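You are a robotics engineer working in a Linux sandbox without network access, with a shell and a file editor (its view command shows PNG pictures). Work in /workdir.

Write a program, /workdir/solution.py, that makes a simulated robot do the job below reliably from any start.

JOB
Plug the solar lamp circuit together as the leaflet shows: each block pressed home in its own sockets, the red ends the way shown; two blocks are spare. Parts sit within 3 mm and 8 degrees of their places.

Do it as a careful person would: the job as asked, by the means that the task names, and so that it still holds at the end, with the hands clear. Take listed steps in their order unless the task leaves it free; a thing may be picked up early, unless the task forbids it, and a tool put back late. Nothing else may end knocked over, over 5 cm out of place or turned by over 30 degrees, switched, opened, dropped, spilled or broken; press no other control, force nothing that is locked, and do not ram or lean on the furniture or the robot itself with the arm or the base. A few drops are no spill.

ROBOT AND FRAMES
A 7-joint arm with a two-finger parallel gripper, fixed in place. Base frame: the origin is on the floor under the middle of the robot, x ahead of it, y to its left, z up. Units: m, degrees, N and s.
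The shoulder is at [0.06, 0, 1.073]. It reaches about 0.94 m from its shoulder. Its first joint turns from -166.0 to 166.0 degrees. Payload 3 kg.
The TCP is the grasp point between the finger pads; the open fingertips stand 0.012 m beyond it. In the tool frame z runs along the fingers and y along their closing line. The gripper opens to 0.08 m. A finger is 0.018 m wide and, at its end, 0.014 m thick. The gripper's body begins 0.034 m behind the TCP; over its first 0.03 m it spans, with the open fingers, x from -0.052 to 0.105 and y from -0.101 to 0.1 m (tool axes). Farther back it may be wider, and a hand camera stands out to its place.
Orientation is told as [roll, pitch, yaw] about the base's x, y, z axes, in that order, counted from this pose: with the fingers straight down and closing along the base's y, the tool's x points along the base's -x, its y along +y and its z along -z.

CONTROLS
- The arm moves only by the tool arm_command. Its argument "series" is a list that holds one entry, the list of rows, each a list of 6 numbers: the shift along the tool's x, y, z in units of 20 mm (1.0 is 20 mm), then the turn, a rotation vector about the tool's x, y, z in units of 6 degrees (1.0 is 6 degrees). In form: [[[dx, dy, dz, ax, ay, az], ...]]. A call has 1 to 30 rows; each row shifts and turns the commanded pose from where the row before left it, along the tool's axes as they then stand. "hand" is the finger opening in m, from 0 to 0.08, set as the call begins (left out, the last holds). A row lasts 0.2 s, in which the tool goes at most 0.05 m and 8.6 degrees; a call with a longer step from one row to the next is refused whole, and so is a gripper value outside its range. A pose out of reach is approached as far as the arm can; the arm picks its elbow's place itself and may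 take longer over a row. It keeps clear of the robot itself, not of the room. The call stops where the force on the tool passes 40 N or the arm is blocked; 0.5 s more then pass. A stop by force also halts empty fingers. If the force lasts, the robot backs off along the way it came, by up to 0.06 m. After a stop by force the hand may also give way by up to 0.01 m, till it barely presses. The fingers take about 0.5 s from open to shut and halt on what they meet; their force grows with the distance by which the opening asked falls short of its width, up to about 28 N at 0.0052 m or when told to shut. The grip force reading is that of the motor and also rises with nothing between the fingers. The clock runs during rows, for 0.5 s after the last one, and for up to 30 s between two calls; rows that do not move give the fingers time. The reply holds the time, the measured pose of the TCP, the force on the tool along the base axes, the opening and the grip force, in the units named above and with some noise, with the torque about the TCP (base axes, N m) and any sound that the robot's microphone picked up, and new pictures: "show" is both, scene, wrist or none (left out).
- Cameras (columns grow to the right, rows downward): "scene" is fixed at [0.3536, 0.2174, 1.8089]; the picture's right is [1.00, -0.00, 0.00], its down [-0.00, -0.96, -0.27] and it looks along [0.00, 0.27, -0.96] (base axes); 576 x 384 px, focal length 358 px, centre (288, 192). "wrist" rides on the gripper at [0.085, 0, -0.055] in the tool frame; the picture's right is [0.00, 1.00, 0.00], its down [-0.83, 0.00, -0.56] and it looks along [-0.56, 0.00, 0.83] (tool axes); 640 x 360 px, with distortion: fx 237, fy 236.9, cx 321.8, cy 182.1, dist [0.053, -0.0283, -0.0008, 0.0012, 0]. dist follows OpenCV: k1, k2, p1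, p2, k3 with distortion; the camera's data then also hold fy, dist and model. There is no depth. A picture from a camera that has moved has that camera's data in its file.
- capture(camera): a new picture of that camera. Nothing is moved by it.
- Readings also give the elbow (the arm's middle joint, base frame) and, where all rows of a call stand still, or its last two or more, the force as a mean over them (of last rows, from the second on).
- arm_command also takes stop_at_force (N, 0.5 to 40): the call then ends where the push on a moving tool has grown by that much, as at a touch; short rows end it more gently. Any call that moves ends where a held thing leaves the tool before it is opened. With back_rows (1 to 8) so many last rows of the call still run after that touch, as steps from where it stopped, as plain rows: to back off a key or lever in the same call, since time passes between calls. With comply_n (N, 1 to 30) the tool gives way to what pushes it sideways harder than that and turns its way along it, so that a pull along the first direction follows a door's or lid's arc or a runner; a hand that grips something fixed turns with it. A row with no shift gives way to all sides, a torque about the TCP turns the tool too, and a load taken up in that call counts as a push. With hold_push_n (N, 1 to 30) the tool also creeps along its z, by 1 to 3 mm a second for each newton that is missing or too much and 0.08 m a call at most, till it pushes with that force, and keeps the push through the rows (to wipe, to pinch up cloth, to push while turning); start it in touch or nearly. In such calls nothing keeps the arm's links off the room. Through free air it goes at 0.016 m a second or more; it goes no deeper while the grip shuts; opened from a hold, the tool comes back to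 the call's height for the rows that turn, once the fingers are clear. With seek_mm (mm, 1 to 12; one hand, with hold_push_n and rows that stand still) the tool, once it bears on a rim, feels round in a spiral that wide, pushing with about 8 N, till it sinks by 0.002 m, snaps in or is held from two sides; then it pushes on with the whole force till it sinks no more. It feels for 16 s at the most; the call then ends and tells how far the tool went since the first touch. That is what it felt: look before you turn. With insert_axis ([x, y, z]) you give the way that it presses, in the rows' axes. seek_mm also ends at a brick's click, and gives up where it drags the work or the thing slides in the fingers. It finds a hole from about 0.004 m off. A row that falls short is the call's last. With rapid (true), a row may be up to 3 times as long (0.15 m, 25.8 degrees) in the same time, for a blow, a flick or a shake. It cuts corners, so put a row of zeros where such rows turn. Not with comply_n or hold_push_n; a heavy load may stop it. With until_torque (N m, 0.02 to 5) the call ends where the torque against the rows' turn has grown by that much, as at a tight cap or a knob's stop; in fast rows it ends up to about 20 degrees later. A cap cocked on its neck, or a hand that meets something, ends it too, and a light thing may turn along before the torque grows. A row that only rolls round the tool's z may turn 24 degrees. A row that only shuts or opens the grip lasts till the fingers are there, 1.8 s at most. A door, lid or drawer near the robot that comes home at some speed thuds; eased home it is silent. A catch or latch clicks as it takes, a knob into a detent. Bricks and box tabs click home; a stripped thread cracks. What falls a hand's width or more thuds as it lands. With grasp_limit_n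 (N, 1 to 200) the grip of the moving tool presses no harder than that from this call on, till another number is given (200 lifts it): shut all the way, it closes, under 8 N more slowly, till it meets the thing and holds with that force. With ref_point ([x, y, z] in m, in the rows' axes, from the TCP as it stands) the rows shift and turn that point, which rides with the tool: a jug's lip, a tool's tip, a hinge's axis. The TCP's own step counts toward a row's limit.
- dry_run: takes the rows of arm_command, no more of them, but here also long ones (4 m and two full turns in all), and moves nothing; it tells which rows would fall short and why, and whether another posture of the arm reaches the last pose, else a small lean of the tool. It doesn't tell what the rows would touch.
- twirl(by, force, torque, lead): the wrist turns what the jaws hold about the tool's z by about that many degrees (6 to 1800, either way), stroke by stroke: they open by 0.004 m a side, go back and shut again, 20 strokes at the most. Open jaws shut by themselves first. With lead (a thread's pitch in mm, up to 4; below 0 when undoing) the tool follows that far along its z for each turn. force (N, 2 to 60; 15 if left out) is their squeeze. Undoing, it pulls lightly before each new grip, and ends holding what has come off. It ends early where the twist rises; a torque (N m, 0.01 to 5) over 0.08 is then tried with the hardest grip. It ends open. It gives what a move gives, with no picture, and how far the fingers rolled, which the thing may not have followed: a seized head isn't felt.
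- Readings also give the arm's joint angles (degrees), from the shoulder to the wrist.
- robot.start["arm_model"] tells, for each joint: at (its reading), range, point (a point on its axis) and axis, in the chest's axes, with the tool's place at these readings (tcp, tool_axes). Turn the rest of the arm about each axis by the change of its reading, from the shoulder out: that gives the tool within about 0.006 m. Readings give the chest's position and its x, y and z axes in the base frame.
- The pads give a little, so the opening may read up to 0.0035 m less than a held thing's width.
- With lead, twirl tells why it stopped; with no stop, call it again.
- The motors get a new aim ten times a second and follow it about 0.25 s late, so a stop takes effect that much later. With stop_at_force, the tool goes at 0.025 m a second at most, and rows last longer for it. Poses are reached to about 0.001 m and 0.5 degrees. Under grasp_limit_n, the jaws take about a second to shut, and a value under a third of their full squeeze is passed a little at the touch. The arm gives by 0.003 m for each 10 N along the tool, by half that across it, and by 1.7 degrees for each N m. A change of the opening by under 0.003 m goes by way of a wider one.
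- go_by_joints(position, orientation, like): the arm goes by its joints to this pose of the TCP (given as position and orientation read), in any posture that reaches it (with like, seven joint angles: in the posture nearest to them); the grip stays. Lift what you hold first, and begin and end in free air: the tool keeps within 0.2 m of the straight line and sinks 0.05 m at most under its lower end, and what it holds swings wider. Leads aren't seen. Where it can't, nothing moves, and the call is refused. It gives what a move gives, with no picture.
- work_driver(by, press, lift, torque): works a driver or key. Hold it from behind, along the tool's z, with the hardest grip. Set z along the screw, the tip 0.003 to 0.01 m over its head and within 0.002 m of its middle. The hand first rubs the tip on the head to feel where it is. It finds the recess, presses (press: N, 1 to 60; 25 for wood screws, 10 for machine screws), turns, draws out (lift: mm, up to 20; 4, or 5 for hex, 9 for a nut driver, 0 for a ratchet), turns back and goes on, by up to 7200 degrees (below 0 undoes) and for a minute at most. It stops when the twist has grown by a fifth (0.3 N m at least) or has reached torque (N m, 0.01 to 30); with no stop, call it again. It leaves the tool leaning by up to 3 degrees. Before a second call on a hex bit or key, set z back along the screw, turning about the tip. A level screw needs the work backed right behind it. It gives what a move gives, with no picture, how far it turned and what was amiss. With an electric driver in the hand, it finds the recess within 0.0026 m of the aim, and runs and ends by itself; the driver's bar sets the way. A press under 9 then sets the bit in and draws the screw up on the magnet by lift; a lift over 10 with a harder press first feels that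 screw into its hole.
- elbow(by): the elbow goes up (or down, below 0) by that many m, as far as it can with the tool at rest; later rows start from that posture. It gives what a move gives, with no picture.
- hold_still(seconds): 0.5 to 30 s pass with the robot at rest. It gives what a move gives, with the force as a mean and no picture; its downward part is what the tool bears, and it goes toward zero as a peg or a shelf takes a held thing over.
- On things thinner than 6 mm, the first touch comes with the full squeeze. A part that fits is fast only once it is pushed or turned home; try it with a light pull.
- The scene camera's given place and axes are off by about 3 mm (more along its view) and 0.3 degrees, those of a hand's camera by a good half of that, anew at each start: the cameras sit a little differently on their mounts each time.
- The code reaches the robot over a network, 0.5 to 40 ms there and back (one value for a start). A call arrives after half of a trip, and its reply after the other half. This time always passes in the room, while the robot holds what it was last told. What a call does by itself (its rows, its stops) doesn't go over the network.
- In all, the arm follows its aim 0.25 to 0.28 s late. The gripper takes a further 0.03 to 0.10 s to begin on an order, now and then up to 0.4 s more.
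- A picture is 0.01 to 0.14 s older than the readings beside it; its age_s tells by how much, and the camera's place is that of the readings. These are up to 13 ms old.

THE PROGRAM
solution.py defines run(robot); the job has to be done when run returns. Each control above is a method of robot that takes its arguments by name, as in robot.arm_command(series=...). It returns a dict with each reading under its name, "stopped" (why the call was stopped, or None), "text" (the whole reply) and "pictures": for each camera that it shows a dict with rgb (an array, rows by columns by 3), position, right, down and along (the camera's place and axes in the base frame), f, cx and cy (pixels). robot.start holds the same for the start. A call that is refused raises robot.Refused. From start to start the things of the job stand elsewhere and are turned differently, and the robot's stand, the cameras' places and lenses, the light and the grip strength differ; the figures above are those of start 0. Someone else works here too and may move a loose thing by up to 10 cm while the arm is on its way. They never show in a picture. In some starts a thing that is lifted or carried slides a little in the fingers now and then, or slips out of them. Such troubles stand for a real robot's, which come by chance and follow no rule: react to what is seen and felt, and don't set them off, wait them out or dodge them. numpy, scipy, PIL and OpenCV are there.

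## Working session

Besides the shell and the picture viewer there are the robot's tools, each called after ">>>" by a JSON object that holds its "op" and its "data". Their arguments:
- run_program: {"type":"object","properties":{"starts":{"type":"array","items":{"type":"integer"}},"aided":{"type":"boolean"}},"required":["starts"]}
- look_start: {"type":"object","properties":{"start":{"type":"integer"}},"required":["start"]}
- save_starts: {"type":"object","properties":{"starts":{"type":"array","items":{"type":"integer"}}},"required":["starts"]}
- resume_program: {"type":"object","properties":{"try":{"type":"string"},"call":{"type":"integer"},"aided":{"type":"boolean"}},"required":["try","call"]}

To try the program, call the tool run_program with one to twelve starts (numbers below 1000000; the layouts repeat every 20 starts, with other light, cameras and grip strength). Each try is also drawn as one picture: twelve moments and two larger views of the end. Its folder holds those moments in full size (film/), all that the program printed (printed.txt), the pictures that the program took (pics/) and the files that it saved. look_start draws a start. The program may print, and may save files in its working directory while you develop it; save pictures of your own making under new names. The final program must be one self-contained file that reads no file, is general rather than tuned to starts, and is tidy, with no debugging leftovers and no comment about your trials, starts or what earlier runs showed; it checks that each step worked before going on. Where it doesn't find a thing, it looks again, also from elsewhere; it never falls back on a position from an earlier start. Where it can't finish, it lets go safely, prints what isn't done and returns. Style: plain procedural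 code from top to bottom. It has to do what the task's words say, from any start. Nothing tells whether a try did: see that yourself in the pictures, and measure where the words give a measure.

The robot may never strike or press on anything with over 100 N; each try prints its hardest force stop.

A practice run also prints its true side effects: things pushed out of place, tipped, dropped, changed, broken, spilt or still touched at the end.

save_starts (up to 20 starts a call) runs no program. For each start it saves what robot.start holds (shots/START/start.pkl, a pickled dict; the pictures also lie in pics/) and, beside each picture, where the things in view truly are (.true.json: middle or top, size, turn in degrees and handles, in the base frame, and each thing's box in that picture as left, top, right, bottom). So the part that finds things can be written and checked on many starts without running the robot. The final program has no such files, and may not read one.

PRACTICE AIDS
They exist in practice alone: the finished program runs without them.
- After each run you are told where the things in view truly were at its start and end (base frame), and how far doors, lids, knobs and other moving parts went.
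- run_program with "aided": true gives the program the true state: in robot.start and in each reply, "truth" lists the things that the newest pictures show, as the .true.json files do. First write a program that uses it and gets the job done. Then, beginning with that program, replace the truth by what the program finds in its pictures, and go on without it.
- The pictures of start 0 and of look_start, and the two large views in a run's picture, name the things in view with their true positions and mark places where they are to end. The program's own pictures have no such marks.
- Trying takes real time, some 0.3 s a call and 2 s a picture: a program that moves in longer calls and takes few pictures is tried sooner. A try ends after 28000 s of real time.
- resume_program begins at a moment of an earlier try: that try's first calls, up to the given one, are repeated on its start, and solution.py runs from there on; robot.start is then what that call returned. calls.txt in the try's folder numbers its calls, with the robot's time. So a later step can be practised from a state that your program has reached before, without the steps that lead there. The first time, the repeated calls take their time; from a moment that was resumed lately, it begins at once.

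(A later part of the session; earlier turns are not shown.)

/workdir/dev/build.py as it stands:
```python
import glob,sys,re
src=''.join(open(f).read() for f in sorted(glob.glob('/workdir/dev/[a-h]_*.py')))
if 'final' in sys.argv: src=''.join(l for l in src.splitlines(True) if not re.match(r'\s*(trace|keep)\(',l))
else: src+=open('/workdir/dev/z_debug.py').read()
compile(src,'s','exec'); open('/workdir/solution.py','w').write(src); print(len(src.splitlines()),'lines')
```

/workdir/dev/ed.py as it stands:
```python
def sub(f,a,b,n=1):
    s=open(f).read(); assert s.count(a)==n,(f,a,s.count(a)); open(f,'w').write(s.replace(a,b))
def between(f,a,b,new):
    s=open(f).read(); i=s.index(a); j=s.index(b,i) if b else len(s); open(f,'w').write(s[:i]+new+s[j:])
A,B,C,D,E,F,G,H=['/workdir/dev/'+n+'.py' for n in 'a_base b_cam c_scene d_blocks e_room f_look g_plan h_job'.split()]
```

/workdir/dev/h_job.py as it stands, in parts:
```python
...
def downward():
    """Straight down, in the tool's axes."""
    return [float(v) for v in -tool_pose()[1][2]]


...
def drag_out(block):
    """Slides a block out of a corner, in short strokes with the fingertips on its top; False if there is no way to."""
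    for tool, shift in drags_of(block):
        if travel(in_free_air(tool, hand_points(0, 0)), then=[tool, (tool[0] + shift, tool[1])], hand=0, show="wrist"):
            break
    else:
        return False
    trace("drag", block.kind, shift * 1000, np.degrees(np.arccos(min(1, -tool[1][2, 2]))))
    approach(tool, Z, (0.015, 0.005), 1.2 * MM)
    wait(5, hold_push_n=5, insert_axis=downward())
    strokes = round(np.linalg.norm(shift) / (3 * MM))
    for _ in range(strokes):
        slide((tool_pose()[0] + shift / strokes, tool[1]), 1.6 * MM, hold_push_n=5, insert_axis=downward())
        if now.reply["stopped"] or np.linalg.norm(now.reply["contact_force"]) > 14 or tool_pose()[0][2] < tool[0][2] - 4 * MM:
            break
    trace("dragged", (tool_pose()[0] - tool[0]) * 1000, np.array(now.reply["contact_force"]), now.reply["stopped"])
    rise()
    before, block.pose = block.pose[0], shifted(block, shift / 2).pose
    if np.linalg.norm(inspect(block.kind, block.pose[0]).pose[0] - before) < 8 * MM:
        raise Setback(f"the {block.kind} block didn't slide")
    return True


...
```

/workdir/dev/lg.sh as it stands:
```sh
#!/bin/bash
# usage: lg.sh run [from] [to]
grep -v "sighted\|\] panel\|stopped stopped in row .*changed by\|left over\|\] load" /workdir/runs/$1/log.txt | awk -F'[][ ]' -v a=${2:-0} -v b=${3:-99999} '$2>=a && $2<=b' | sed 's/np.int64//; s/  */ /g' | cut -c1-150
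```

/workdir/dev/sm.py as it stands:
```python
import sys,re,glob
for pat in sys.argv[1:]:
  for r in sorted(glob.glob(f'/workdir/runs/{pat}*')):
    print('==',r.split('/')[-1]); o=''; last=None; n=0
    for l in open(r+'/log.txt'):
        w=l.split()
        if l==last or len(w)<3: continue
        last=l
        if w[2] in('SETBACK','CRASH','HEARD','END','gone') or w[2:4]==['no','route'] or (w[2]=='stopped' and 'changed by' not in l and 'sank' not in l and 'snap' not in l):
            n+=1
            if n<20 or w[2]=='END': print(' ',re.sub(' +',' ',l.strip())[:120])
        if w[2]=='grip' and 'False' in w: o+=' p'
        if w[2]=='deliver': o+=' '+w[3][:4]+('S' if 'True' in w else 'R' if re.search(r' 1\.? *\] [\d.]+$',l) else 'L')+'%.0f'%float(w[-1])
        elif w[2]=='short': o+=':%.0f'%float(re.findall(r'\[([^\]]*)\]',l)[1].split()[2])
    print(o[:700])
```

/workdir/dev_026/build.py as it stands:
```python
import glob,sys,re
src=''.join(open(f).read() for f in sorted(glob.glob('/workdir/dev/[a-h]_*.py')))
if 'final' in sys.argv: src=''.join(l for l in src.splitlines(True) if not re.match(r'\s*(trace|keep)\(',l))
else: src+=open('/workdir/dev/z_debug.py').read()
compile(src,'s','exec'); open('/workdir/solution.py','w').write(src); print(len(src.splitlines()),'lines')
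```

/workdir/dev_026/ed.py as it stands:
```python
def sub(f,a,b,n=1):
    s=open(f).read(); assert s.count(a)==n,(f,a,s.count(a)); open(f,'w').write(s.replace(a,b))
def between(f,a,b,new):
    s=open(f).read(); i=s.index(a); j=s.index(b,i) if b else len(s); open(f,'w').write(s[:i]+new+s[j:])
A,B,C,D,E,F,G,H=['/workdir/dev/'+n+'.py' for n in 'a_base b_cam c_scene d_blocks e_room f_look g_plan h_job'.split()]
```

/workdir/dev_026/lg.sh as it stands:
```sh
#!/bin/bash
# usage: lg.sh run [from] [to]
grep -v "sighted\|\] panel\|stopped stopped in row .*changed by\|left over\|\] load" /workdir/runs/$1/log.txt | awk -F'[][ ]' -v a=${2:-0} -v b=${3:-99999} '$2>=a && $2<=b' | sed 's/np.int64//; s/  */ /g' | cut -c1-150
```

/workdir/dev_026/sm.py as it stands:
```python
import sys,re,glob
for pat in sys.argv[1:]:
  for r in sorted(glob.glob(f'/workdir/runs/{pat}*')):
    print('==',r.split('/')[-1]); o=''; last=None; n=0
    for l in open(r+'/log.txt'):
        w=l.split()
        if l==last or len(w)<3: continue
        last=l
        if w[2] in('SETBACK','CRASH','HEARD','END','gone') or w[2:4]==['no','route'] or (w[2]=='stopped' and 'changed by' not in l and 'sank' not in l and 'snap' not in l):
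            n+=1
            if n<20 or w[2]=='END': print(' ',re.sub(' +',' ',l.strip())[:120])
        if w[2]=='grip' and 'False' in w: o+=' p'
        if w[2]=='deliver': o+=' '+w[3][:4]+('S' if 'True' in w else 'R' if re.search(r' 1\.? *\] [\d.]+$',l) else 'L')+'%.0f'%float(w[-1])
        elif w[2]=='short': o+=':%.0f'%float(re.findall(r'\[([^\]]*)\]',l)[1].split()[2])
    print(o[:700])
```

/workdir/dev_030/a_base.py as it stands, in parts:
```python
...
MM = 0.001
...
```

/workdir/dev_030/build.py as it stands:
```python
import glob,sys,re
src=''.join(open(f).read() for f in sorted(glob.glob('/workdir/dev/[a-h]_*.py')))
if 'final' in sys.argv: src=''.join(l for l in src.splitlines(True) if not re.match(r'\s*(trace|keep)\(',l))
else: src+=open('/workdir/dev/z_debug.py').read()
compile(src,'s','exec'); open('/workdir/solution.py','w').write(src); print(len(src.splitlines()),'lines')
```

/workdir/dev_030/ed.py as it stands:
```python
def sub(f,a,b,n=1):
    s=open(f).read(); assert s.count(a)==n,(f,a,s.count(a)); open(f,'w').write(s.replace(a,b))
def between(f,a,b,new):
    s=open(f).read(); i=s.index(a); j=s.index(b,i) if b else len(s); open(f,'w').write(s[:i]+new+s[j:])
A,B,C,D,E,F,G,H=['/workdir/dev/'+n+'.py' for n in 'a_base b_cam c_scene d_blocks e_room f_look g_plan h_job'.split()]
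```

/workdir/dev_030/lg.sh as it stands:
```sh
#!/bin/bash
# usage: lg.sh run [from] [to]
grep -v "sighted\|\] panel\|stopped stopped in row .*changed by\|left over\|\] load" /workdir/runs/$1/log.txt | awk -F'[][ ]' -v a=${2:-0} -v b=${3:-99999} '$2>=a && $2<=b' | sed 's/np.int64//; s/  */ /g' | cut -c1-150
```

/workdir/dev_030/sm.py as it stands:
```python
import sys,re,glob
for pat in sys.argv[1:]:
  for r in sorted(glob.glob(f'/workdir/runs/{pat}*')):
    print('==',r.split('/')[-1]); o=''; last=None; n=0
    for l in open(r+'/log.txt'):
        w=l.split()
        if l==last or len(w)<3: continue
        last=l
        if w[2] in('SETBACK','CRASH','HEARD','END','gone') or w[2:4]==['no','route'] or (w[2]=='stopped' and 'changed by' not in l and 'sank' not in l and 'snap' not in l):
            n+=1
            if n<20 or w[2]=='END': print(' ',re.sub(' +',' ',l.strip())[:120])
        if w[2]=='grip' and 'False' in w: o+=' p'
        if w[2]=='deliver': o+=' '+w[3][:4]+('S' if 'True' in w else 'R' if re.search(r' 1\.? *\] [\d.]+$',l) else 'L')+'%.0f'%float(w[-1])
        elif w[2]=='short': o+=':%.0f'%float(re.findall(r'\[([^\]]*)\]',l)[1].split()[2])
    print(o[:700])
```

```bash
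cd /workdir; dev/lg.sh 031_start132 140 200; sed -n '155,170p' runs/031_start132/calls.txt | cut -c1-260; grep -h "\] drag" runs/0[2-3]*/log.txt | cut -c1-150 | tail -30
```

```text
[142 285s] seated link 9.7 1808 0
[149 296s] inspected link 4.9 [ 0.185 -0.058 -0.015] [-0. 1. 0.] -44.7
[156 313s] inspected link 6.3 [ 0.136 -0.052 -0.015] [0. 1. 0.] -147.0
[159 327s] drag link [34.6 20. 0. ] 0.0
[164 336s] stopped stopped in row 4: the force on the tool passed its limit at 40 N (the readings are from after the stop); the commanded pose is now 
[164 336s] dragged [ 4.8 3. -0.4] [0. 0.1 0.4] stopped in row 4: the force on the tool passed its limit at 40 N (the readings are from after the stop)
[173 348s] inspected link 5.9 [ 0.187 -0.055 -0.015] [0. 1. 0.] -43.5
[173 348s] SETBACK the link block didn't slide
[182 365s] inspected link 5.6 [ 0.186 -0.055 -0.015] [-0. 1. 0.] -44.2
[185 376s] grasp False [ 0.7 -0.7 0. 30. ] 0.039 [-7.5 0. 13. ] 2.0
[185 376s] hover link 5.4 1742 [ 0.045 -0.83 0. ]
[189 383s] grip link False 30 0.029 0.03 31.6 [-0.366 0.576 -0.763]
[191 386s] deliver link False [-0.2 -0.14 -0.015] [0. 1. 0.] 30.0
[196 399s] short link [ 0.8 -0. -0.3] True : the force on the tool changed b
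155 306.9 s dry_run
156 312.8 s arm_command
157 322.6 s elbow
158 322.7 s dry_run
159 327.0 s arm_command
160 329.5 s arm_command
161 331.2 s arm_command
162 333.1 s arm_command
163 334.5 s arm_command
164 335.6 s arm_command
165 337.2 s arm_command
166 338.7 s elbow
167 338.8 s dry_run
168 340.1 s arm_command
169 340.4 s dry_run
170 343.4 s arm_command
[65 166s] dragged [ 7.7  0.3 -0.6] [-2.8  0.7  5.2] [ 0.    0.04 -0.01]
[66 167s] dragged [10.3  0.7 -0.7] [-4.   1.1  5.5] [0.03 0.01 0.02]
[67 168s] dragged [13.6  0.9 -0.4] [-2.2  0.4  3.1] [0.03 0.04 0.02]
[68 170s] dragged [17.7  0.6 -0.6] [-1.6 -0.5  4.7] [-0.03  0.02 -0.02]
[69 171s] dragged [20.3  0.1 -0.5] [-2.1 -0.5  4.1] [-0.03 -0.02  0.04]
[70 173s] dragged [24.2 -0.3 -0.5] [-1.5 -1.1  3.4] [-0.01 -0.01 -0.01]
[71 174s] dragged [26.7  0.7 -0.6] [-2.2 -2.   5.7] [-0.02  0.02 -0.01]
[72 175s] dragged [28.9  1.2 -0.6] [-2.1 -0.7  3.4] [-0.03  0.02 -0.01]
[73 177s] dragged [32.   0.9 -0.5] [-3.4 -1.4  7.2] [-0.05  0.1   0.  ]
[74 178s] dragged [34.6  1.4 -0.6] [-2.7 -2.4  6.3] [-0.02  0.12  0.01]
[75 179s] dragged [37.6  1.1 -0.4] [-3.   1.5  4.9] [0.02 0.07 0.01]
[76 181s] dragged [40.7  1.2 -0.1] [-2.8 -0.5  5.1] [-0.02  0.05 -0.02]
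[351 736s] drag fuse [-21.4  18.    0. ] 30.0
[357 746s] dragged [-4.2  3.6 -6. ] [-0.4 -0.1  0.3] None
[160 331s] drag link [47.3 -8.3  0. ] 0.0
[179 358s] dragged [46.4 -9.4 -0.9] [-3.1  0.8  4.7] None
[155 336s] drag link [44.  0.  0.] 0.0
[173 362s] dragged [41.7  0.3  0.3] [-2.4  1.5  3.3] None
[157 340s] drag link [47.3 -8.3  0. ] 0.0
[177 369s] dragged [46.6 -9.5 -0.4] [0. 1. 3.] None
[315 660s] drag fuse [-12.9  15.3   0. ] 10.0
[326 677s] dragged [-11.2  15.3  -0.8] [ 0.3 -2.4  4.2] None
[317 642s] drag fuse [-15.3  12.9   0. ] 10.0
[329 659s] dragged [-13.4  12.9   0.1] [ 0.5 -0.4  4.9] None
[348 697s] drag fuse [-12.9  15.3   0. ] 10.0
[358 712s] dragged [-12.6  13.9  -0. ] [ 0.9 -0.8  4.7] None
[159 327s] drag link [34.6 20.   0. ] 0.0
[164 336s] dragged [ 4.8  3.  -0.4] [0.  0.1 0.4] stopped in row 4: the force on the tool passed its limit at 40 N (the readings are from after the st
[209 429s] drag link [44.  0.  0.] 0.0
[227 455s] dragged [43.8 -1.1 -0.3] [-2.6 -0.6  5.2] None
```

```bash
cd /workdir; cat > /tmp/e.py <<'EOF'
exec(open('/workdir/dev/ed.py').read())
sub(H,'''tool[1]), 1.6 * MM, hold_push_n=5, insert_axis=downward())''','''tool[1]), 1.6 * MM, hold_push_n=5, insert_axis=downward(), stop_at_force=14)''')
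EOF
python3 /tmp/e.py; python3 dev/build.py
```

```text
1863 lines
```

>>> {"op": "run_program", "data": {"starts": [152,120,122,123,127,128,129,130]}}

```text
start 152: the program ran to its end; ended at 1182 s after 612 calls; force stops 0; side effects: none; picture: runs/032_start152/film.png
truly, at the start (base frame, m): solar block middle [0.132, 0.771, 0.778], turned -134.0 degrees; diode block middle [0.235, 0.502, 0.78], turned -50.0 degrees; capacitor block middle [0.034, 0.782, 0.759], turned -117.0 degrees; fuse block middle [0.704, 0.349, 0.78], turned -159.0 degrees; resistor block middle [0.349, 0.425, 0.78], turned -55.0 degrees; lamp block middle [0.609, 0.493, 0.783], turned 57.0 degrees; link block middle [0.289, 0.641, 0.777], turned -126.0 degrees; link block middle [0.466, 0.407, 0.766], turned 32.0 degrees; link block middle [0.161, 0.74, 0.777], turned 162.0 degrees; link block middle [0.629, 0.313, 0.777], turned 135.0 degrees; link block middle [0.209, 0.547, 0.777], turned -35.0 degrees; link block middle [0.778, 0.453, 0.768], turned -74.0 degrees; socket panel middle [0.403, 0.544, 0.77], turned -45.0 degrees; circuit work board middle [0.385, 0.527, 0.762], turned -45.0 degrees; spare resistor block middle [0.59, 0.245, 0.782], turned -45.0 degrees; spare lamp block middle [0.227, 0.777, 0.785], turned -45.0 degrees
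truly, at the end (base frame, m): solar block middle [0.361, 0.628, 0.786], turned 45.0 degrees; diode block middle [0.403, 0.628, 0.788], turned 135.0 degrees; capacitor block middle [0.403, 0.586, 0.791], turned 45.0 degrees; fuse block middle [0.445, 0.586, 0.788], turned 135.0 degrees; resistor block middle [0.488, 0.501, 0.788], turned -135.0 degrees; lamp block middle [0.445, 0.458, 0.791], turned 45.0 degrees; link block middle [0.403, 0.458, 0.785], turned -45.0 degrees; link block middle [0.36, 0.543, 0.785], turned 44.0 degrees; link block middle [0.318, 0.586, 0.785], turned 45.0 degrees; link block middle [0.36, 0.501, 0.785], turned 135.0 degrees; link block middle [0.318, 0.544, 0.785], turned -45.0 degrees; link block middle [0.488, 0.543, 0.785], turned -45.0 degrees; socket panel middle [0.403, 0.543, 0.77], turned -45.0 degrees; circuit work board middle [0.386, 0.527, 0.762], turned -45.0 degrees; spare lamp block middle [0.227, 0.777, 0.785], turned -45.0 degrees; circuit leaflet middle [0.58, 0.807, 0.883], turned -27.0 degrees
Setback: the capacitor block isn't where it was
Setback: the capacitor block isn't where it was
All twelve blocks are plugged in.

start 120: the program ran to its end; ended at 777 s after 398 calls; force stops 0; side effects: none; picture: runs/032_start120/film.png
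truly, at the start (base frame, m): solar block middle [0.153, 0.699, 0.778], turned -132.0 degrees; diode block middle [0.305, 0.544, 0.78], turned -146.0 degrees; capacitor block middle [0.288, 0.798, 0.784], turned 75.0 degrees; fuse block middle [0.566, 0.272, 0.78], turned -149.0 degrees; resistor block middle [0.12, 0.66, 0.78], turned 169.0 degrees; lamp block middle [0.508, 0.319, 0.783], turned -119.0 degrees; link block middle [0.17, 0.629, 0.777], turned 0.0 degrees; link block middle [0.687, 0.395, 0.777], turned -165.0 degrees; link block middle [0.092, 0.735, 0.777], turned 134.0 degrees; link block middle [0.713, 0.44, 0.777], turned -67.0 degrees; link block middle [0.307, 0.746, 0.779], turned -68.0 degrees; link block middle [0.716, 0.496, 0.768], turned -180.0 degrees; socket panel middle [0.403, 0.615, 0.77], turned -45.0 degrees; circuit work board middle [0.385, 0.598, 0.762], turned -45.0 degrees; spare resistor block middle [0.59, 0.315, 0.782], turned -45.0 degrees
truly, at the end (base frame, m): solar block middle [0.36, 0.699, 0.786], turned 45.0 degrees; diode block middle [0.403, 0.699, 0.788], turned 135.0 degrees; capacitor block middle [0.403, 0.657, 0.791], turned 45.0 degrees; fuse block middle [0.445, 0.657, 0.788], turned 135.0 degrees; resistor block middle [0.488, 0.572, 0.788], turned -135.0 degrees; lamp block middle [0.445, 0.53, 0.791], turned 45.0 degrees; link block middle [0.318, 0.615, 0.785], turned -45.0 degrees; link block middle [0.403, 0.53, 0.785], turned -45.0 degrees; link block middle [0.36, 0.572, 0.785], turned 135.0 degrees; link block middle [0.36, 0.615, 0.785], turned 45.0 degrees; link block middle [0.318, 0.657, 0.785], turned -135.0 degrees; link block middle [0.488, 0.615, 0.785], turned -45.0 degrees;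 socket panel middle [0.403, 0.615, 0.77], turned -45.0 degrees; circuit work board middle [0.385, 0.598, 0.762], turned -45.0 degrees; circuit leaflet middle [0.563, 0.843, 0.883], turned -52.0 degrees; spare lamp block middle [0.227, 0.848, 0.785], turned -45.0 degrees
All twelve blocks are plugged in.

start 122: the program ran to its end; ended at 1307 s after 799 calls; force stops 0; side effects: none; picture: runs/032_start122/film.png
truly, at the start (base frame, m): solar block middle [0.267, 0.818, 0.778], turned -172.0 degrees; diode block middle [0.291, 0.429, 0.78], turned -111.0 degrees; capacitor block middle [0.101, 0.817, 0.773], turned -71.0 degrees; fuse block middle [0.721, 0.326, 0.771], turned -154.0 degrees; resistor block middle [0.117, 0.729, 0.782], turned 76.0 degrees; lamp block middle [0.648, 0.516, 0.759], turned 106.0 degrees; link block middle [0.04, 0.732, 0.768], turned 82.0 degrees; link block middle [0.529, 0.238, 0.777], turned 28.0 degrees; link block middle [0.353, 0.387, 0.777], turned 103.0 degrees; link block middle [0.591, 0.148, 0.757], turned 4.0 degrees; link block middle [0.39, 0.761, 0.757], turned 67.0 degrees; link block middle [0.461, 0.272, 0.777], turned -27.0 degrees; spare resistor block middle [0.59, 0.245, 0.782], turned -45.0 degrees; socket panel middle [0.403, 0.544, 0.77], turned -45.0 degrees; circuit work board middle [0.385, 0.527, 0.762], turned -45.0 degrees
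truly, at the end (base frame, m): solar block middle [0.361, 0.629, 0.786], turned 45.0 degrees; diode block middle [0.403, 0.629, 0.788], turned 135.0 degrees; capacitor block middle [0.403, 0.587, 0.791], turned 44.0 degrees; fuse block middle [0.446, 0.586, 0.788], turned 134.0 degrees; resistor block middle [0.488, 0.502, 0.788], turned 45.0 degrees; lamp block middle [0.445, 0.459, 0.791], turned 44.0 degrees; link block middle [0.318, 0.587, 0.785], turned -135.0 degrees; link block middle [0.403, 0.459, 0.785], turned 135.0 degrees; link block middle [0.318, 0.544, 0.785], turned 135.0 degrees; link block middle [0.361, 0.544, 0.785], turned 45.0 degrees; link block middle [0.488, 0.544, 0.785], turned 135.0 degrees; link block middle [0.36, 0.502, 0.785], turned 135.0 degrees; socket panel middle [0.403, 0.544, 0.77], turned -45.0 degrees; circuit work board middle [0.385, 0.527, 0.762], turned -45.0 degrees; circuit leaflet middle [0.674, 0.693, 0.883], turned -55.0 degrees; spare lamp block middle [0.227, 0.777, 0.785], turned -45.0 degrees
Setback: the camera can't get near the resistor block
Setback: the camera can't get near the link block
Setback: the camera can't get near the link block
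Setback: the camera can't get near the link block
Setback: the link block isn't where it was
Setback: the arm was stopped on its way
The diode block has slipped out.
All twelve blocks are plugged in.

start 123: the program ran to its end; ended at 1838 s after 949 calls; force stops 0; side effects: none; picture: runs/032_start123/film.png
truly, at the start (base frame, m): solar block middle [0.206, 0.486, 0.778], turned 71.0 degrees; diode block middle [0.289, 0.345, 0.78], turned 139.0 degrees; capacitor block middle [0.105, 0.571, 0.782], turned -153.0 degrees; fuse block middle [0.494, 0.216, 0.78], turned -154.0 degrees; resistor block middle [0.211, 0.663, 0.78], turned 23.0 degrees; lamp block middle [0.723, 0.313, 0.783], turned -10.0 degrees; link block middle [0.029, 0.718, 0.757], turned 89.0 degrees; link block middle [0.521, 0.375, 0.777], turned -100.0 degrees; link block middle [0.064, 0.721, 0.757], turned 146.0 degrees; link block middle [0.482, 0.342, 0.777], turned 172.0 degrees; link block middle [0.025, 0.617, 0.777], turned -128.0 degrees; link block middle [0.591, 0.221, 0.777], turned -67.0 degrees
truly, at the end (base frame, m): solar block middle [0.361, 0.558, 0.786], turned 44.0 degrees; diode block middle [0.403, 0.558, 0.788], turned 135.0 degrees; capacitor block middle [0.403, 0.515, 0.791], turned 45.0 degrees; fuse block middle [0.446, 0.515, 0.788], turned -45.0 degrees; resistor block middle [0.488, 0.43, 0.788], turned 45.0 degrees; lamp block middle [0.445, 0.388, 0.791], turned 45.0 degrees; link block middle [0.361, 0.473, 0.785], turned 45.0 degrees; link block middle [0.36, 0.431, 0.785], turned 135.0 degrees; link block middle [0.488, 0.473, 0.785], turned 135.0 degrees; link block middle [0.318, 0.516, 0.785], turned 45.0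 degrees; link block middle [0.403, 0.388, 0.785], turned -46.0 degrees; link block middle [0.318, 0.473, 0.785], turned -45.0 degrees; socket panel middle [0.403, 0.473, 0.77], turned -45.0 degrees; circuit work board middle [0.385, 0.456, 0.762], turned -45.0 degrees; circuit leaflet middle [0.592, 0.672, 0.883], turned -40.0 degrees; spare lamp block middle [0.227, 0.706, 0.785], turned -45.0 degrees
Setback: the lift was stopped
The link block has slipped out.
Setback: the arm was stopped on its way
The link block has slipped out.
Setback: the arm was stopped on its way
The fuse block has slipped out.
Setback: the arm was stopped on its way
The resistor block has slipped out.
All twelve blocks are plugged in.

start 127: the program ran to its end; ended at 735 s after 390 calls; force stops 0; side effects: none; picture: runs/032_start127/film.png
truly, at the start (base frame, m): solar block middle [0.4, 0.72, 0.778], turned 145.0 degrees; diode block middle [0.301, 0.411, 0.78], turned 98.0 degrees; capacitor block middle [0.202, 0.549, 0.782], turned 96.0 degrees; fuse block middle [0.504, 0.438, 0.78], turned 116.0 degrees; resistor block middle [0.243, 0.694, 0.78], turned 92.0 degrees; lamp block middle [0.444, 0.277, 0.783], turned 74.0 degrees; link block middle [0.293, 0.478, 0.777], turned 34.0 degrees; link block middle [0.408, 0.336, 0.777], turned 10.0 degrees; link block middle [0.253, 0.816, 0.777], turned 94.0 degrees; link block middle [0.233, 0.484, 0.777], turned -91.0 degrees; link block middle [0.116, 0.625, 0.777], turned 144.0 degrees; link block middle [0.54, 0.247, 0.777], turned 145.0 degrees; circuit work board middle [0.35, 0.562, 0.762], turned -45.0 degrees; socket panel middle [0.368, 0.58, 0.77], turned -45.0 degrees
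truly, at the end (base frame, m): solar block middle [0.325, 0.665, 0.786], turned 45.0 degrees; diode block middle [0.368, 0.664, 0.788], turned 135.0 degrees; capacitor block middle [0.367, 0.622, 0.791], turned 45.0 degrees; fuse block middle [0.41, 0.622, 0.788], turned 135.0 degrees; resistor block middle [0.452, 0.537, 0.788], turned 45.0 degrees; lamp block middle [0.409, 0.495, 0.791], turned 45.0 degrees; link block middle [0.367, 0.495, 0.785], turned 135.0 degrees; link block middle [0.325, 0.537, 0.785], turned 135.0 degrees; link block middle [0.452, 0.579, 0.785], turned 135.0 degrees; link block middle [0.282, 0.58, 0.785], turned -46.0 degrees; link block middle [0.325, 0.58, 0.785], turned 45.0 degrees; link block middle [0.283, 0.622, 0.785], turned -136.0 degrees; socket panel middle [0.367, 0.58, 0.77], turned -45.0 degrees; circuit work board middle [0.35, 0.562, 0.762], turned -45.0 degrees; circuit leaflet middle [0.527, 0.777, 0.883], turned -45.0 degrees; spare lamp block middle [0.192, 0.812, 0.785], turned -45.0 degrees
Setback: the link block has slid in the fingers
All twelve blocks are plugged in.

start 128: the program ran to its end; ended at 1008 s after 526 calls; force stops 0; side effects: none; picture: runs/032_start128/film.png
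truly, at the start (base frame, m): solar block middle [0.435, 0.637, 0.769], turned -93.0 degrees; diode block middle [0.504, -0.159, 0.78], turned -25.0 degrees; capacitor block middle [0.492, 0.362, 0.782], turned 67.0 degrees; fuse block middle [0.656, 0.041, 0.771], turned -76.0 degrees; resistor block middle [0.5, 0.509, 0.78], turned 25.0 degrees; lamp block middle [0.398, -0.091, 0.783], turned -36.0 degrees; link block middle [0.576, 0.541, 0.777], turned 163.0 degrees; link block middle [0.735, -0.09, 0.757], turned 42.0 degrees; link block middle [0.658, 0.362, 0.768], turned -21.0 degrees; link block middle [0.363, 0.204, 0.777], turned -31.0 degrees; link block middle [0.38, 0.35, 0.777], turned -130.0 degrees; link block middle [0.533, -0.118, 0.777], turned -22.0 degrees
truly, at the end (base frame, m): solar block middle [0.549, 0.29, 0.786], turned 0.0 degrees; diode block middle [0.579, 0.261, 0.788], turned 90.0 degrees; capacitor block middle [0.549, 0.23, 0.791], turned 1.0 degrees; fuse block middle [0.579, 0.201, 0.788], turned 90.0 degrees; resistor block middle [0.549, 0.11, 0.788], turned -180.0 degrees; lamp block middle [0.489, 0.11, 0.791], turned -1.0 degrees; link block middle [0.489, 0.23, 0.785], turned 180.0 degrees; link block middle [0.579, 0.141, 0.785], turned -90.0 degrees; link block middle [0.489, 0.29, 0.785], turned 180.0 degrees; link block middle [0.459, 0.14, 0.785], turned 90.0 degrees; link block middle [0.459, 0.2, 0.785], turned 90.0 degrees; link block middle [0.459, 0.26, 0.785], turned -90.0 degrees; socket panel middle [0.519, 0.2, 0.77], turned -90.0 degrees; circuit work board middle [0.495, 0.2, 0.762], turned -90.0 degrees; circuit leaflet middle [0.82, 0.139, 0.883], turned -81.0 degrees; spare lamp block middle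 [0.56, 0.489, 0.785], turned -90.0 degrees
Setback: there is no place for the link block
Setback: there is no place for the link block
All twelve blocks are plugged in.

start 129: the program ran to its end; ended at 882 s after 459 calls; force stops 0; side effects: none; picture: runs/032_start129/film.png
truly, at the start (base frame, m): solar block middle [-0.001, 0.767, 0.769], turned 40.0 degrees; diode block middle [0.555, 0.463, 0.781], turned -136.0 degrees; capacitor block middle [0.215, 0.834, 0.782], turned 129.0 degrees; fuse block middle [0.238, 0.511, 0.78], turned -108.0 degrees; resistor block middle [0.151, 0.605, 0.78], turned -77.0 degrees; lamp block middle [0.534, 0.528, 0.783], turned -144.0 degrees; link block middle [0.495, 0.742, 0.768], turned 130.0 degrees; link block middle [0.427, 0.307, 0.777], turned 27.0 degrees; link block middle [0.194, 0.694, 0.777], turned 67.0 degrees; link block middle [0.487, 0.361, 0.779], turned -129.0 degrees; link block middle [0.275, 0.781, 0.777], turned -40.0 degrees; link block middle [0.373, 0.352, 0.777], turned 122.0 degrees
truly, at the end (base frame, m): solar block middle [0.325, 0.664, 0.786], turned 45.0 degrees; diode block middle [0.367, 0.663, 0.788], turned 135.0 degrees; capacitor block middle [0.367, 0.621, 0.791], turned 45.0 degrees; fuse block middle [0.409, 0.621, 0.788], turned -45.0 degrees; resistor block middle [0.451, 0.536, 0.788], turned 45.0 degrees; lamp block middle [0.409, 0.494, 0.791], turned 44.0 degrees; link block middle [0.452, 0.578, 0.785], turned 135.0 degrees; link block middle [0.282, 0.579, 0.785], turned -45.0 degrees; link block middle [0.282, 0.621, 0.785], turned 45.0 degrees; link block middle [0.366, 0.494, 0.785], turned -45.0 degrees; link block middle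 [0.324, 0.579, 0.785], turned 45.0 degrees; link block middle [0.324, 0.536, 0.785], turned 135.0 degrees; socket panel middle [0.367, 0.579, 0.77], turned -45.0 degrees; circuit work board middle [0.35, 0.562, 0.762], turned -45.0 degrees; circuit leaflet middle [0.634, 0.736, 0.883], turned -51.0 degrees; spare lamp block middle [0.192, 0.812, 0.785], turned -45.0 degrees
All twelve blocks are plugged in.

start 130: the program ran to its end; ended at 886 s after 454 calls; force stops 0; side effects: none; picture: runs/032_start130/film.png
truly, at the start (base frame, m): solar block middle [0.444, 0.483, 0.778], turned 104.0 degrees; diode block middle [0.683, -0.14, 0.78], turned -133.0 degrees; capacitor block middle [0.705, 0.377, 0.773], turned 45.0 degrees; fuse block middle [0.515, -0.189, 0.771], turned 149.0 degrees; resistor block middle [0.71, 0.495, 0.763], turned 179.0 degrees; lamp block middle [0.452, 0.091, 0.783], turned -40.0 degrees; link block middle [0.41, 0.439, 0.777], turned -177.0 degrees; link block middle [0.437, 0.167, 0.777], turned -31.0 degrees; link block middle [0.43, 0.329, 0.777], turned 78.0 degrees; link block middle [0.453, -0.082, 0.777], turned -135.0 degrees; link block middle [0.556, 0.61, 0.768], turned -145.0 degrees; link block middle [0.549, -0.008, 0.777], turned -48.0 degrees; spare lamp block middle [0.61, 0.489, 0.785], turned -90.0 degrees
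truly, at the end (base frame, m): solar block middle [0.599, 0.29, 0.786], turned 0.0 degrees; diode block middle [0.629, 0.26, 0.788], turned 90.0 degrees; capacitor block middle [0.599, 0.23, 0.791], turned 1.0 degrees; fuse block middle [0.629, 0.2, 0.788], turned -90.0 degrees; resistor block middle [0.599, 0.11, 0.788], turned -180.0 degrees; lamp block middle [0.539, 0.11, 0.791], turned 0.0 degrees; link block middle [0.509, 0.14, 0.785], turned -90.0 degrees; link block middle [0.539, 0.29, 0.785], turned 0.0 degrees; link block middle [0.509, 0.26, 0.785], turned 90.0 degrees; link block middle [0.539, 0.23, 0.785], turned 0.0 degrees; link block middle [0.629, 0.14, 0.785], turned -90.0 degrees; link block middle [0.509, 0.2, 0.785], turned 90.0 degrees; socket panel middle [0.569, 0.2, 0.77], turned -90.0 degrees; circuit work board middle [0.545, 0.2, 0.762], turned -90.0 degrees; circuit leaflet middle [0.86, 0.192, 0.883], turned -96.0 degrees; spare lamp block middle [0.61, 0.489, 0.785], turned -90.0 degrees
All twelve blocks are plugged in.
```

```bash
cd /workdir; python3 dev/sm.py 032_start152 032_start122 032_start123 032_start128 | cut -c1-420; grep -h "\] drag" runs/032*/log.txt | cut -c1-150
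```

```text
== 032_start152
  [454 882s] SETBACK the capacitor block isn't where it was
  [462 894s] SETBACK the capacitor block isn't where it was
  [612 1182s] END cpu 164 left 0
 linkS1:0 linkS1:12:0 linkS4:0 linkS0:0 linkL7:0 linkR70:0 linkS1:0 linkL27:-0 linkL56:-1 linkS55:0 diodS10:12:0 solaS1:0 fuseS0:0 p capaL25:-0 capaR43:0 capaS0:0 lampS1:-0 resiS0:0
== 032_start122
  [260 532s] no route [-0.27 -0.079 0.103]
  [263 532s] no route [-0.28 -0.106 0.089]
  [266 532s] no route [-0.277 -0.093 0.085]
  [269 532s] no route [-0.261 -0.15 0.07 ]
  [272 532s] no route [-0.289 -0.142 0.09 ]
  [275 532s] no route [-0.277 -0.124 0.096]
  [278 532s] no route [-0.248 -0.082 0.059]
  [281 532s] no route [-0.248 -0.082 0.059]
  [284 532s] no route [-0.248 -0.082 0.059]
  [287 532s] no route [-0.248 -0.082 0.06 ]
  [290 532s] no route [-0.248 -0.082 0.06 ]
  [293 532s] no route [-0.248 -0.082 0.061]
  [296 532s] no route [-0.248 -0.082 0.061]
  [299 532s] no route [-0.248 -0.082 0.061]
  [302 532s] no route [-0.248 -0.082 0.061]
  [305 532s] no route [-0.247 -0.083 0.059]
  [308 532s] no route [-0.247 -0.083 0.059]
  [311 532s] no route [-0.247 -0.083 0.058]
  [314 532s] no route [-0.247 -0.083 0.058]
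  [799 1307s] END cpu 188 left 0
 linkS0:0 linkS1:0 linkS1:12:0 linkS0:-0 linkR64:-1 linkS0:-0 p linkL15:-1 linkR70:9:-4 resiR5:1 linkS1:0 diodS1 diodL5:0 diodR64:8:-5 diodS0:11:-0 solaS15:1 fuseS0:0 capaS6:15:1 lampL30:-0 lampR65:0 lampS1:-0 resiS0:-0
== 032_start123
  [48 112s] stopped stopped in row 6: the held thing left the tool; the commanded pose is now the measured one [-0.2, 0.1,
  [48 112s] SETBACK the lift was stopped
  [77 167s] stopped stopped in row 15: the held thing left the tool; the commanded pose is now the measured one [0.1, 0.5,
  [77 167s] SETBACK the arm was stopped on its way
  [663 1290s] stopped stopped in row 9: the held thing left the tool; the commanded pose is now the measured one [-1.9, 2.
  [663 1290s] SETBACK the arm was stopped on its way
  [840 1632s] stopped stopped in row 10: the held thing left the tool; the commanded pose is now the measured one [5.1, -2
  [840 1632s] SETBACK the arm was stopped on its way
  [949 1838s] END cpu 230 left 0
 linkS1 p linkR0:9:-6 linkS0:0 linkS1:1 p linkL0:0 linkL20:-0 linkL21:1 linkL20:3 linkS64:-0 linkL5:-0 linkL5:-2 linkR60:10:-4 linkS0:12:0 linkL44:-1 linkR40:7:-4 linkS1:0 linkL4:-1 linkR60:-1 linkS1:0 diodS1:-0 solaS1:0 fuseS1 fuseL5:-1 fuseR64:0 fuseS0:12:0 capaS0:1 lampS1:0 resiS0 resiL1:3 resiR64:6:-5 resiS1:0
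== 032_start128
  [225 469s] SETBACK there is no place for the link block
  [227 472s] SETBACK there is no place for the link block
  [289 579s] no route [-0.231 -0.073 0.087]
  [293 580s] no route [-0.24 -0.063 0.083]
  [297 581s] no route [-0.264 -0.081 0.121]
  [301 582s] no route [-0.227 -0.065 0.096]
  [305 584s] no route [-0.292 -0.045 0.101]
  [526 1008s] END cpu 132 left 0
 linkS7:1 linkS1:0 linkS11:0 linkS1:-0 linkS4:14:2 p linkL15:0 linkL20:-1 linkR65:1 linkS1:1 diodS0:-0 solaS1:-1 fuseS6:12:-0 capaS0:13:1 lampS10:0 resiS1:1
[159 321s] drag link [47.3 -8.3  0. ] 0.0
[178 348s] dragged [47.4 -8.4  0.2] [-2.8 -1.1  5.6] None
```

```bash
cd /workdir; dev/lg.sh 032_start122 235 272 | cut -c1-250; echo ...; grep -v "no route\|sighted\|\] panel\|left over" runs/032_start122/log.txt | awk -F'[][ ]' '$2>=272 && $2<=520' | sed 's/  */ /g' | cut -c1-200 | awk '{k=$3" "$4" "$5" "$6" "$7" "$8" "$9" "$10" "$11" "$12" "$13" "$14; if(k!=p)print; p=k}' | head -50; grep "\] dry" runs/032_start122/log.txt | head -3 | cut -c1-300
```

```text
[237 493s] grip link True -20 0.029 0.03 42.4 [-0.206 0.381 0.296]
[237 493s] slant 0.067
[239 496s] held link 161 [-0.3 -0.6 -0.1] far 15 [ 0.8 -1.7 -1. ]
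[239 496s] deliver link False [-0.244 -0.08 0.009] [0. 0. 1.] 70.0
[242 502s] held link 145 [-0.2 -0.2 0.2] far 3 [-0.1 -0.3 0.2]
[244 506s] held link 134 [-0.1 -0.4 -1.5] far 20 [ 1.4 -1.9 -2.8]
[249 513s] short link [-1.1 -0.9 9.1] True the force on the tool changed by
[250 521s] stopped stopped in row 3: it sank and bears again, or is held from two sides; the commanded pose is now the measured one [-0.2, -0.2, -0.1]
[250 521s] short link [-0.6 1.2 -4.1] True it sank and bears again, or is h
[258 532s] dry would fall short: row 3, 4, 5, 6, 7, 8, 9, 10, 11, 12 (row 3: joint 5, 6 at its end (1 is at the shoulder); short by 0.005 m and 6.0 de
[259 532s] dry would fall short: row 3, 4, 5, 6, 7, 8, 9, 10, 11, 12, 13, 14 (row 3: joint 5, 6 at its end (1 is at the shoulder); short by 0.014 m an
[260 532s] dry would fall short: row 3, 4, 5, 6, 15, 16, 17, 18, 19 (row 3: joint 5, 6 at its end (1 is at the shoulder); short by 0.014 m and 5.0 deg
[260 532s] no route [-0.27 -0.079 0.103]
[261 532s] dry would fall short: row 12, 13, 14, 15, 16, 17 (row 12: joint 6, 7 at its end (1 is at the shoulder); short by 0.005 m and 7.0 degrees; a
[262 532s] dry would fall short: row 3, 4, 5, 6, 22 (row 3: joint 5, 6 at its end (1 is at the shoulder); short by 0.014 m and 5.0 degrees; another po
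[263 532s] dry would fall short: row 3, 4, 5, 6, 17, 20, 22 (row 3: joint 5, 6 at its end (1 is at the shoulder); short by 0.014 m and 5.0 degrees; an
[263 532s] no route [-0.28 -0.106 0.089]
[264 532s] dry would fall short: row 5, 6, 7, 8, 9, 10, 11, 12, 13 (row 5: joint 5, 6 at its end (1 is at the shoulder); short by 0.005 m and 7.0 degr
[265 532s] dry would fall short: row 3, 4, 5, 6, 8, 9, 10, 11, 12, 13, 14, 15, 16, 17 (row 3: joint 5, 6 at its end (1 is at the shoulder); short by 0
[266 532s] dry would fall short: row 3, 4, 5, 6, 14, 17, 18, 19, 20, 21 (row 3: joint 5, 6 at its end (1 is at the shoulder); short by 0.014 m and 5.0
[266 532s] no route [-0.277 -0.093 0.085]
[267 532s] dry would fall short: row 9, 10, 11, 12, 13 (row 9: joint 5, 6 at its end (1 is at the shoulder); short by 0.006 m and 7.0 degrees; another
[268 532s] dry would fall short: row 3, 4, 5, 6 (row 3: joint 5, 6 at its end (1 is at the shoulder); short by 0.014 m and 5.0 degrees; another postur
[269 532s] dry would fall short: row 3, 4, 5, 6, 13 (row 3: joint 5, 6 at its end (1 is at the shoulder); short by 0.014 m and 5.0 degrees; another po
[269 532s] no route [-0.261 -0.15 0.07 ]
[270 532s] dry would fall short: row 4, 5, 6, 7, 8, 9, 10, 11, 12, 13 (row 4: joint 5, 6 at its end (1 is at the shoulder); short by 0.004 m and 4.0 d
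[271 532s] dry would fall short: row 3, 4, 5, 6, 7, 8, 9, 10, 11, 12, 13, 14, 15, 16 (row 3: joint 5, 6 at its end (1 is at the shoulder); short by 0.
[272 532s] dry would fall short: row 3, 4, 5, 6, 11, 15, 16, 17, 18, 19, 20, 21 (row 3: joint 5, 6 at its end (1 is at the shoulder); short by 0.014 m
[272 532s] no route [-0.289 -0.142 0.09 ]
...
[272 532s] dry would fall short: row 3, 4, 5, 6, 11, 15, 16, 17, 18, 19, 20, 21 (row 3: joint 5, 6 at its end (1 is at the shoulder); short by 0.014 m and 5.0 degrees; another
[273 532s] dry would fall short: row 4, 5, 6, 7, 8, 9, 10, 11, 12, 13 (row 4: joint 5, 6 at its end (1 is at the shoulder); short by 0.005 m and 6.0 degrees; another posture o
[274 532s] dry would fall short: row 3, 4, 5, 6, 7, 8, 9, 10, 11, 12, 13, 14, 15 (row 3: joint 5, 6 at its end (1 is at the shoulder); short by 0.014 m and 5.0 degrees; anothe
[275 532s] dry would fall short: row 3, 4, 5, 6, 11, 14, 15, 16, 17, 18, 19, 20 (row 3: joint 5, 6 at its end (1 is at the shoulder); short by 0.014 m and 5.0 degrees; another
[275 532s] inspected link 6.5 [-0.248 -0.083 -0.001] [0.027 0.062 0.998] 134.7
[276 532s] dry would fall short: row 4, 5, 6, 7, 8, 9, 10, 11, 12 (row 4: joint 5, 6 at its end (1 is at the shoulder); short by 0.004 m and 6.0 degrees; another posture of th
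[277 532s] dry would fall short: row 3, 4, 5, 6, 7, 8, 9, 10, 11, 12, 13, 14, 15, 16, 17 (row 3: joint 5, 6 at its end (1 is at the shoulder); short by 0.014 m and 5.0 degrees
[279 532s] dry would fall short: row 4, 5, 6, 7, 8, 9, 10, 11 (row 4: joint 5, 6 at its end (1 is at the shoulder); short by 0.003 m and 4.0 degrees; another posture of the ar
[280 532s] dry would fall short: row 3, 4, 5, 6, 8, 10, 12, 13, 14, 16 (row 3: joint 5, 6 at its end (1 is at the shoulder); short by 0.014 m and 5.0 degrees; another posture 
[281 532s] dry would fall short: row 3, 4, 5, 6, 17, 18, 19, 20, 21 (row 3: joint 5, 6 at its end (1 is at the shoulder); short by 0.014 m and 5.0 degrees; another posture of 
[282 532s] dry would fall short: row 4, 5, 6, 7, 8, 9, 10, 11, 12 (row 4: joint 5, 6 at its end (1 is at the shoulder); short by 0.003 m and 5.0 degrees; another posture of th
[283 532s] dry would fall short: row 3, 4, 5, 6, 7, 8, 9, 10, 11, 12, 13, 14, 15, 16 (row 3: joint 5, 6 at its end (1 is at the shoulder); short by 0.014 m and 5.0 degrees; an
[284 532s] dry would fall short: row 3, 4, 5, 6, 17, 18, 19, 20, 21 (row 3: joint 5, 6 at its end (1 is at the shoulder); short by 0.014 m and 5.0 degrees; another posture of 
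[285 532s] dry would fall short: row 4, 5, 6, 7, 8, 9, 10, 11, 12 (row 4: joint 5, 6 at its end (1 is at the shoulder); short by 0.004 m and 7.0 degrees; another posture of th
[286 532s] dry would fall short: row 3, 4, 5, 6, 7, 8, 9, 10, 11, 12, 13, 14, 15, 16 (row 3: joint 5, 6 at its end (1 is at the shoulder); short by 0.014 m and 5.0 degrees; an
[287 532s] dry would fall short: row 3, 4, 5, 6, 17, 18, 19, 20, 21 (row 3: joint 5, 6 at its end (1 is at the shoulder); short by 0.014 m and 5.0 degrees; another posture of 
[288 532s] dry would fall short: row 4, 5, 6, 7, 8, 9, 10, 11 (row 4: joint 5, 6 at its end (1 is at the shoulder); short by 0.002 m and 3.0 degrees; another posture of the ar
[289 532s] dry would fall short: row 3, 4, 5, 6, 8, 10, 12, 14, 16 (row 3: joint 5, 6 at its end (1 is at the shoulder); short by 0.014 m and 5.0 degrees; another posture of t
[290 532s] dry would fall short: row 3, 4, 5, 6, 17, 18, 19, 20, 21 (row 3: joint 5, 6 at its end (1 is at the shoulder); short by 0.014 m and 5.0 degrees; another posture of 
[291 532s] dry would fall short: row 4, 5, 6, 7, 8, 9, 10, 11, 12, 13 (row 4: joint 5, 6 at its end (1 is at the shoulder); short by 0.005 m and 7.0 degrees; another posture o
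[292 532s] dry would fall short: row 3, 4, 5, 6, 7, 8, 9, 10, 11, 12, 13, 14, 15, 16, 17 (row 3: joint 5, 6 at its end (1 is at the shoulder); short by 0.014 m and 5.0 degrees
[294 532s] dry would fall short: row 5, 6, 7, 8, 9, 10, 11, 12 (row 5: joint 5, 6 at its end (1 is at the shoulder); short by 0.005 m and 7.0 degrees; another posture of the a
[295 532s] dry would fall short: row 3, 4, 5, 6, 7, 8, 9, 10, 11, 12, 13, 14, 15, 16, 17 (row 3: joint 5, 6 at its end (1 is at the shoulder); short by 0.014 m and 5.0 degrees
[297 532s] dry would fall short: row 4, 5, 6, 7, 8, 9, 10, 11, 12, 13, 14 (row 4: joint 5, 6 at its end (1 is at the shoulder); short by 0.004 m and 7.0 degrees; another postu
[298 532s] dry would fall short: row 3, 4, 5, 6, 7, 8, 9, 10, 11, 12, 13, 14, 15, 16, 17 (row 3: joint 5, 6 at its end (1 is at the shoulder); short by 0.014 m and 5.0 degrees
[300 532s] dry would fall short: row 5, 6, 7, 8, 9, 10, 11 (row 5: joint 5, 6 at its end (1 is at the shoulder); short by 0.006 m and 8.0 degrees; another posture of the arm r
[301 532s] dry would fall short: row 3, 4, 5, 6, 7, 8, 9, 10, 11, 12, 13, 14, 15, 16, 17 (row 3: joint 5, 6 at its end (1 is at the shoulder); short by 0.014 m and 5.0 degrees
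[303 532s] dry would fall short: row 7, 8, 9, 10, 11, 12, 13, 14, 15, 16, 17, 18, 19, 20, 21, 22, 23 (row 7: joint 5, 6 at its end (1 is at the shoulder); short by 0.002 m and
[304 532s] dry would fall short: row 3, 4, 5, 6, 8, 10, 12, 14, 16, 18, 20, 22, 23, 24, 25, 26, 27, 28, 29 (row 3: joint 5, 6 at its end (1 is at the shoulder); short by 0.014
[305 532s] dry would fall short: row 3, 4, 5, 6, 7, 8, 9, 10, 11, 12, 13, 14, 15, 16, 17, 18, 19, 20, 21, 22, 23, 24, 25, 26, 27, 28, 29, 30 (row 3: joint 5, 6 at its end (1 i
[306 532s] dry would fall short: row 3, 4, 5, 6, 7 (row 3: joint 5, 6 at its end (1 is at the shoulder); short by 0.007 m and 7.0 degrees; another posture of the arm reaches t
[307 532s] dry would fall short: row 3, 4, 5, 6, 7, 8, 9, 10, 11 (row 3: joint 5, 6 at its end (1 is at the shoulder); short by 0.014 m and 5.0 degrees; another posture of the
[308 532s] dry would fall short: row 3, 4, 5, 6, 11, 12, 13, 14, 15 (row 3: joint 5, 6 at its end (1 is at the shoulder); short by 0.014 m and 5.0 degrees; another posture of 
[309 532s] dry would fall short: row 8, 9, 10, 11, 12, 13, 14, 15, 16, 17, 18, 19, 20, 21, 22, 23 (row 8: joint 5, 6 at its end (1 is at the shoulder); short by 0.002 m and 4.
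[310 532s] dry would fall short: row 3, 4, 5, 6, 9, 12, 15, 18, 20, 22, 23, 24, 25, 26, 27, 28, 29 (row 3: joint 5, 6 at its end (1 is at the shoulder); short by 0.014 m and 5
[311 532s] dry would fall short: row 3, 4, 5, 6, 7, 8, 9, 10, 11, 12, 13, 14, 15, 16, 17, 18, 19, 20, 21, 22, 23, 24, 25, 26, 27, 28, 29, 30 (row 3: joint 5, 6 at its end (1 i
[312 532s] dry would fall short: row 3, 4, 5, 6, 7 (row 3: joint 5, 6 at its end (1 is at the shoulder); short by 0.005 m and 5.0 degrees; another posture of the arm reaches t
[313 532s] dry would fall short: row 3, 4, 5, 6, 7, 8, 9, 10, 11 (row 3: joint 5, 6 at its end (1 is at the shoulder); short by 0.014 m and 5.0 degrees; another posture of the
[314 532s] dry would fall short: row 3, 4, 5, 6, 11, 12, 13, 14, 15 (row 3: joint 5, 6 at its end (1 is at the shoulder); short by 0.014 m and 5.0 degrees; another posture of 
[315 532s] dry would fall short: row 8 (row 8: joint 5, 6 at its end (1 is at the shoulder); short by 0.017 m and 6.0 degrees; another posture of the arm reaches the last pose
[316 532s] dry would fall short: row 3, 4, 5, 6 (row 3: joint 5, 6 at its end (1 is at the shoulder); short by 0.014 m and 5.0 degrees; another posture of the arm reaches the 
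[317 532s] dry would fall short: row 3, 4, 5, 6, 9, 13 (row 3: joint 5, 6 at its end (1 is at the shoulder); short by 0.014 m and 5.0 degrees; another posture of the arm reach
[318 532s] dry would fall short: row 3, 4, 5, 6, 7 (row 3: joint 5, 6 at its end (1 is at the shoulder); short by 0.014 m and 7.0 degrees; another posture of the arm reaches t
[319 532s] dry would fall short: row 3, 4, 5, 6, 7, 8, 9, 10, 11, 12, 13 (row 3: joint 5, 6 at its end (1 is at the shoulder); short by 0.014 m and 5.0 degrees; another postur
[320 532s] dry would fall short: row 3, 4, 5, 6, 9, 12, 13, 14, 15, 16, 17 (row 3: joint 5, 6 at its end (1 is at the shoulder); short by 0.014 m and 5.0 degrees; another post
[321 532s] dry would fall short: row 3, 4, 5, 6, 7 (row 3: joint 5, 6 at its end (1 is at the shoulder); short by 0.014 m and 6.0 degrees; another posture of the arm reaches t
[322 532s] dry would fall short: row 3, 4, 5, 6, 7, 8, 9, 10, 11, 12, 13 (row 3: joint 5, 6 at its end (1 is at the shoulder); short by 0.014 m and 5.0 degrees; another postur
[323 532s] dry would fall short: row 3, 4, 5, 6, 9, 11, 12, 13, 14, 15, 16 (row 3: joint 5, 6 at its end (1 is at the shoulder); short by 0.014 m and 5.0 degrees; another post
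[324 532s] dry would fall short: row 2, 3, 4, 5, 6, 7 (row 2: joint 6 at its end (1 is at the shoulder); short by 0.015 m and 6.0 degrees; another posture of the arm reaches t
[325 532s] dry would fall short: row 3, 4, 5, 6, 7, 8, 9, 10, 11, 12, 13 (row 3: joint 5, 6 at its end (1 is at the shoulder); short by 0.014 m and 5.0 degrees; another postur
[258 532s] dry would fall short: row 3, 4, 5, 6, 7, 8, 9, 10, 11, 12 (row 3: joint 5, 6 at its end (1 is at the shoulder); short by 0.005 m and 6.0 degrees; another posture of
[259 532s] dry would fall short: row 3, 4, 5, 6, 7, 8, 9, 10, 11, 12, 13, 14 (row 3: joint 5, 6 at its end (1 is at the shoulder); short by 0.014 m and 5.0 degrees; another po
[260 532s] dry would fall short: row 3, 4, 5, 6, 15, 16, 17, 18, 19 (row 3: joint 5, 6 at its end (1 is at the shoulder); short by 0.014 m and 5.0 degrees; another posture of 
```

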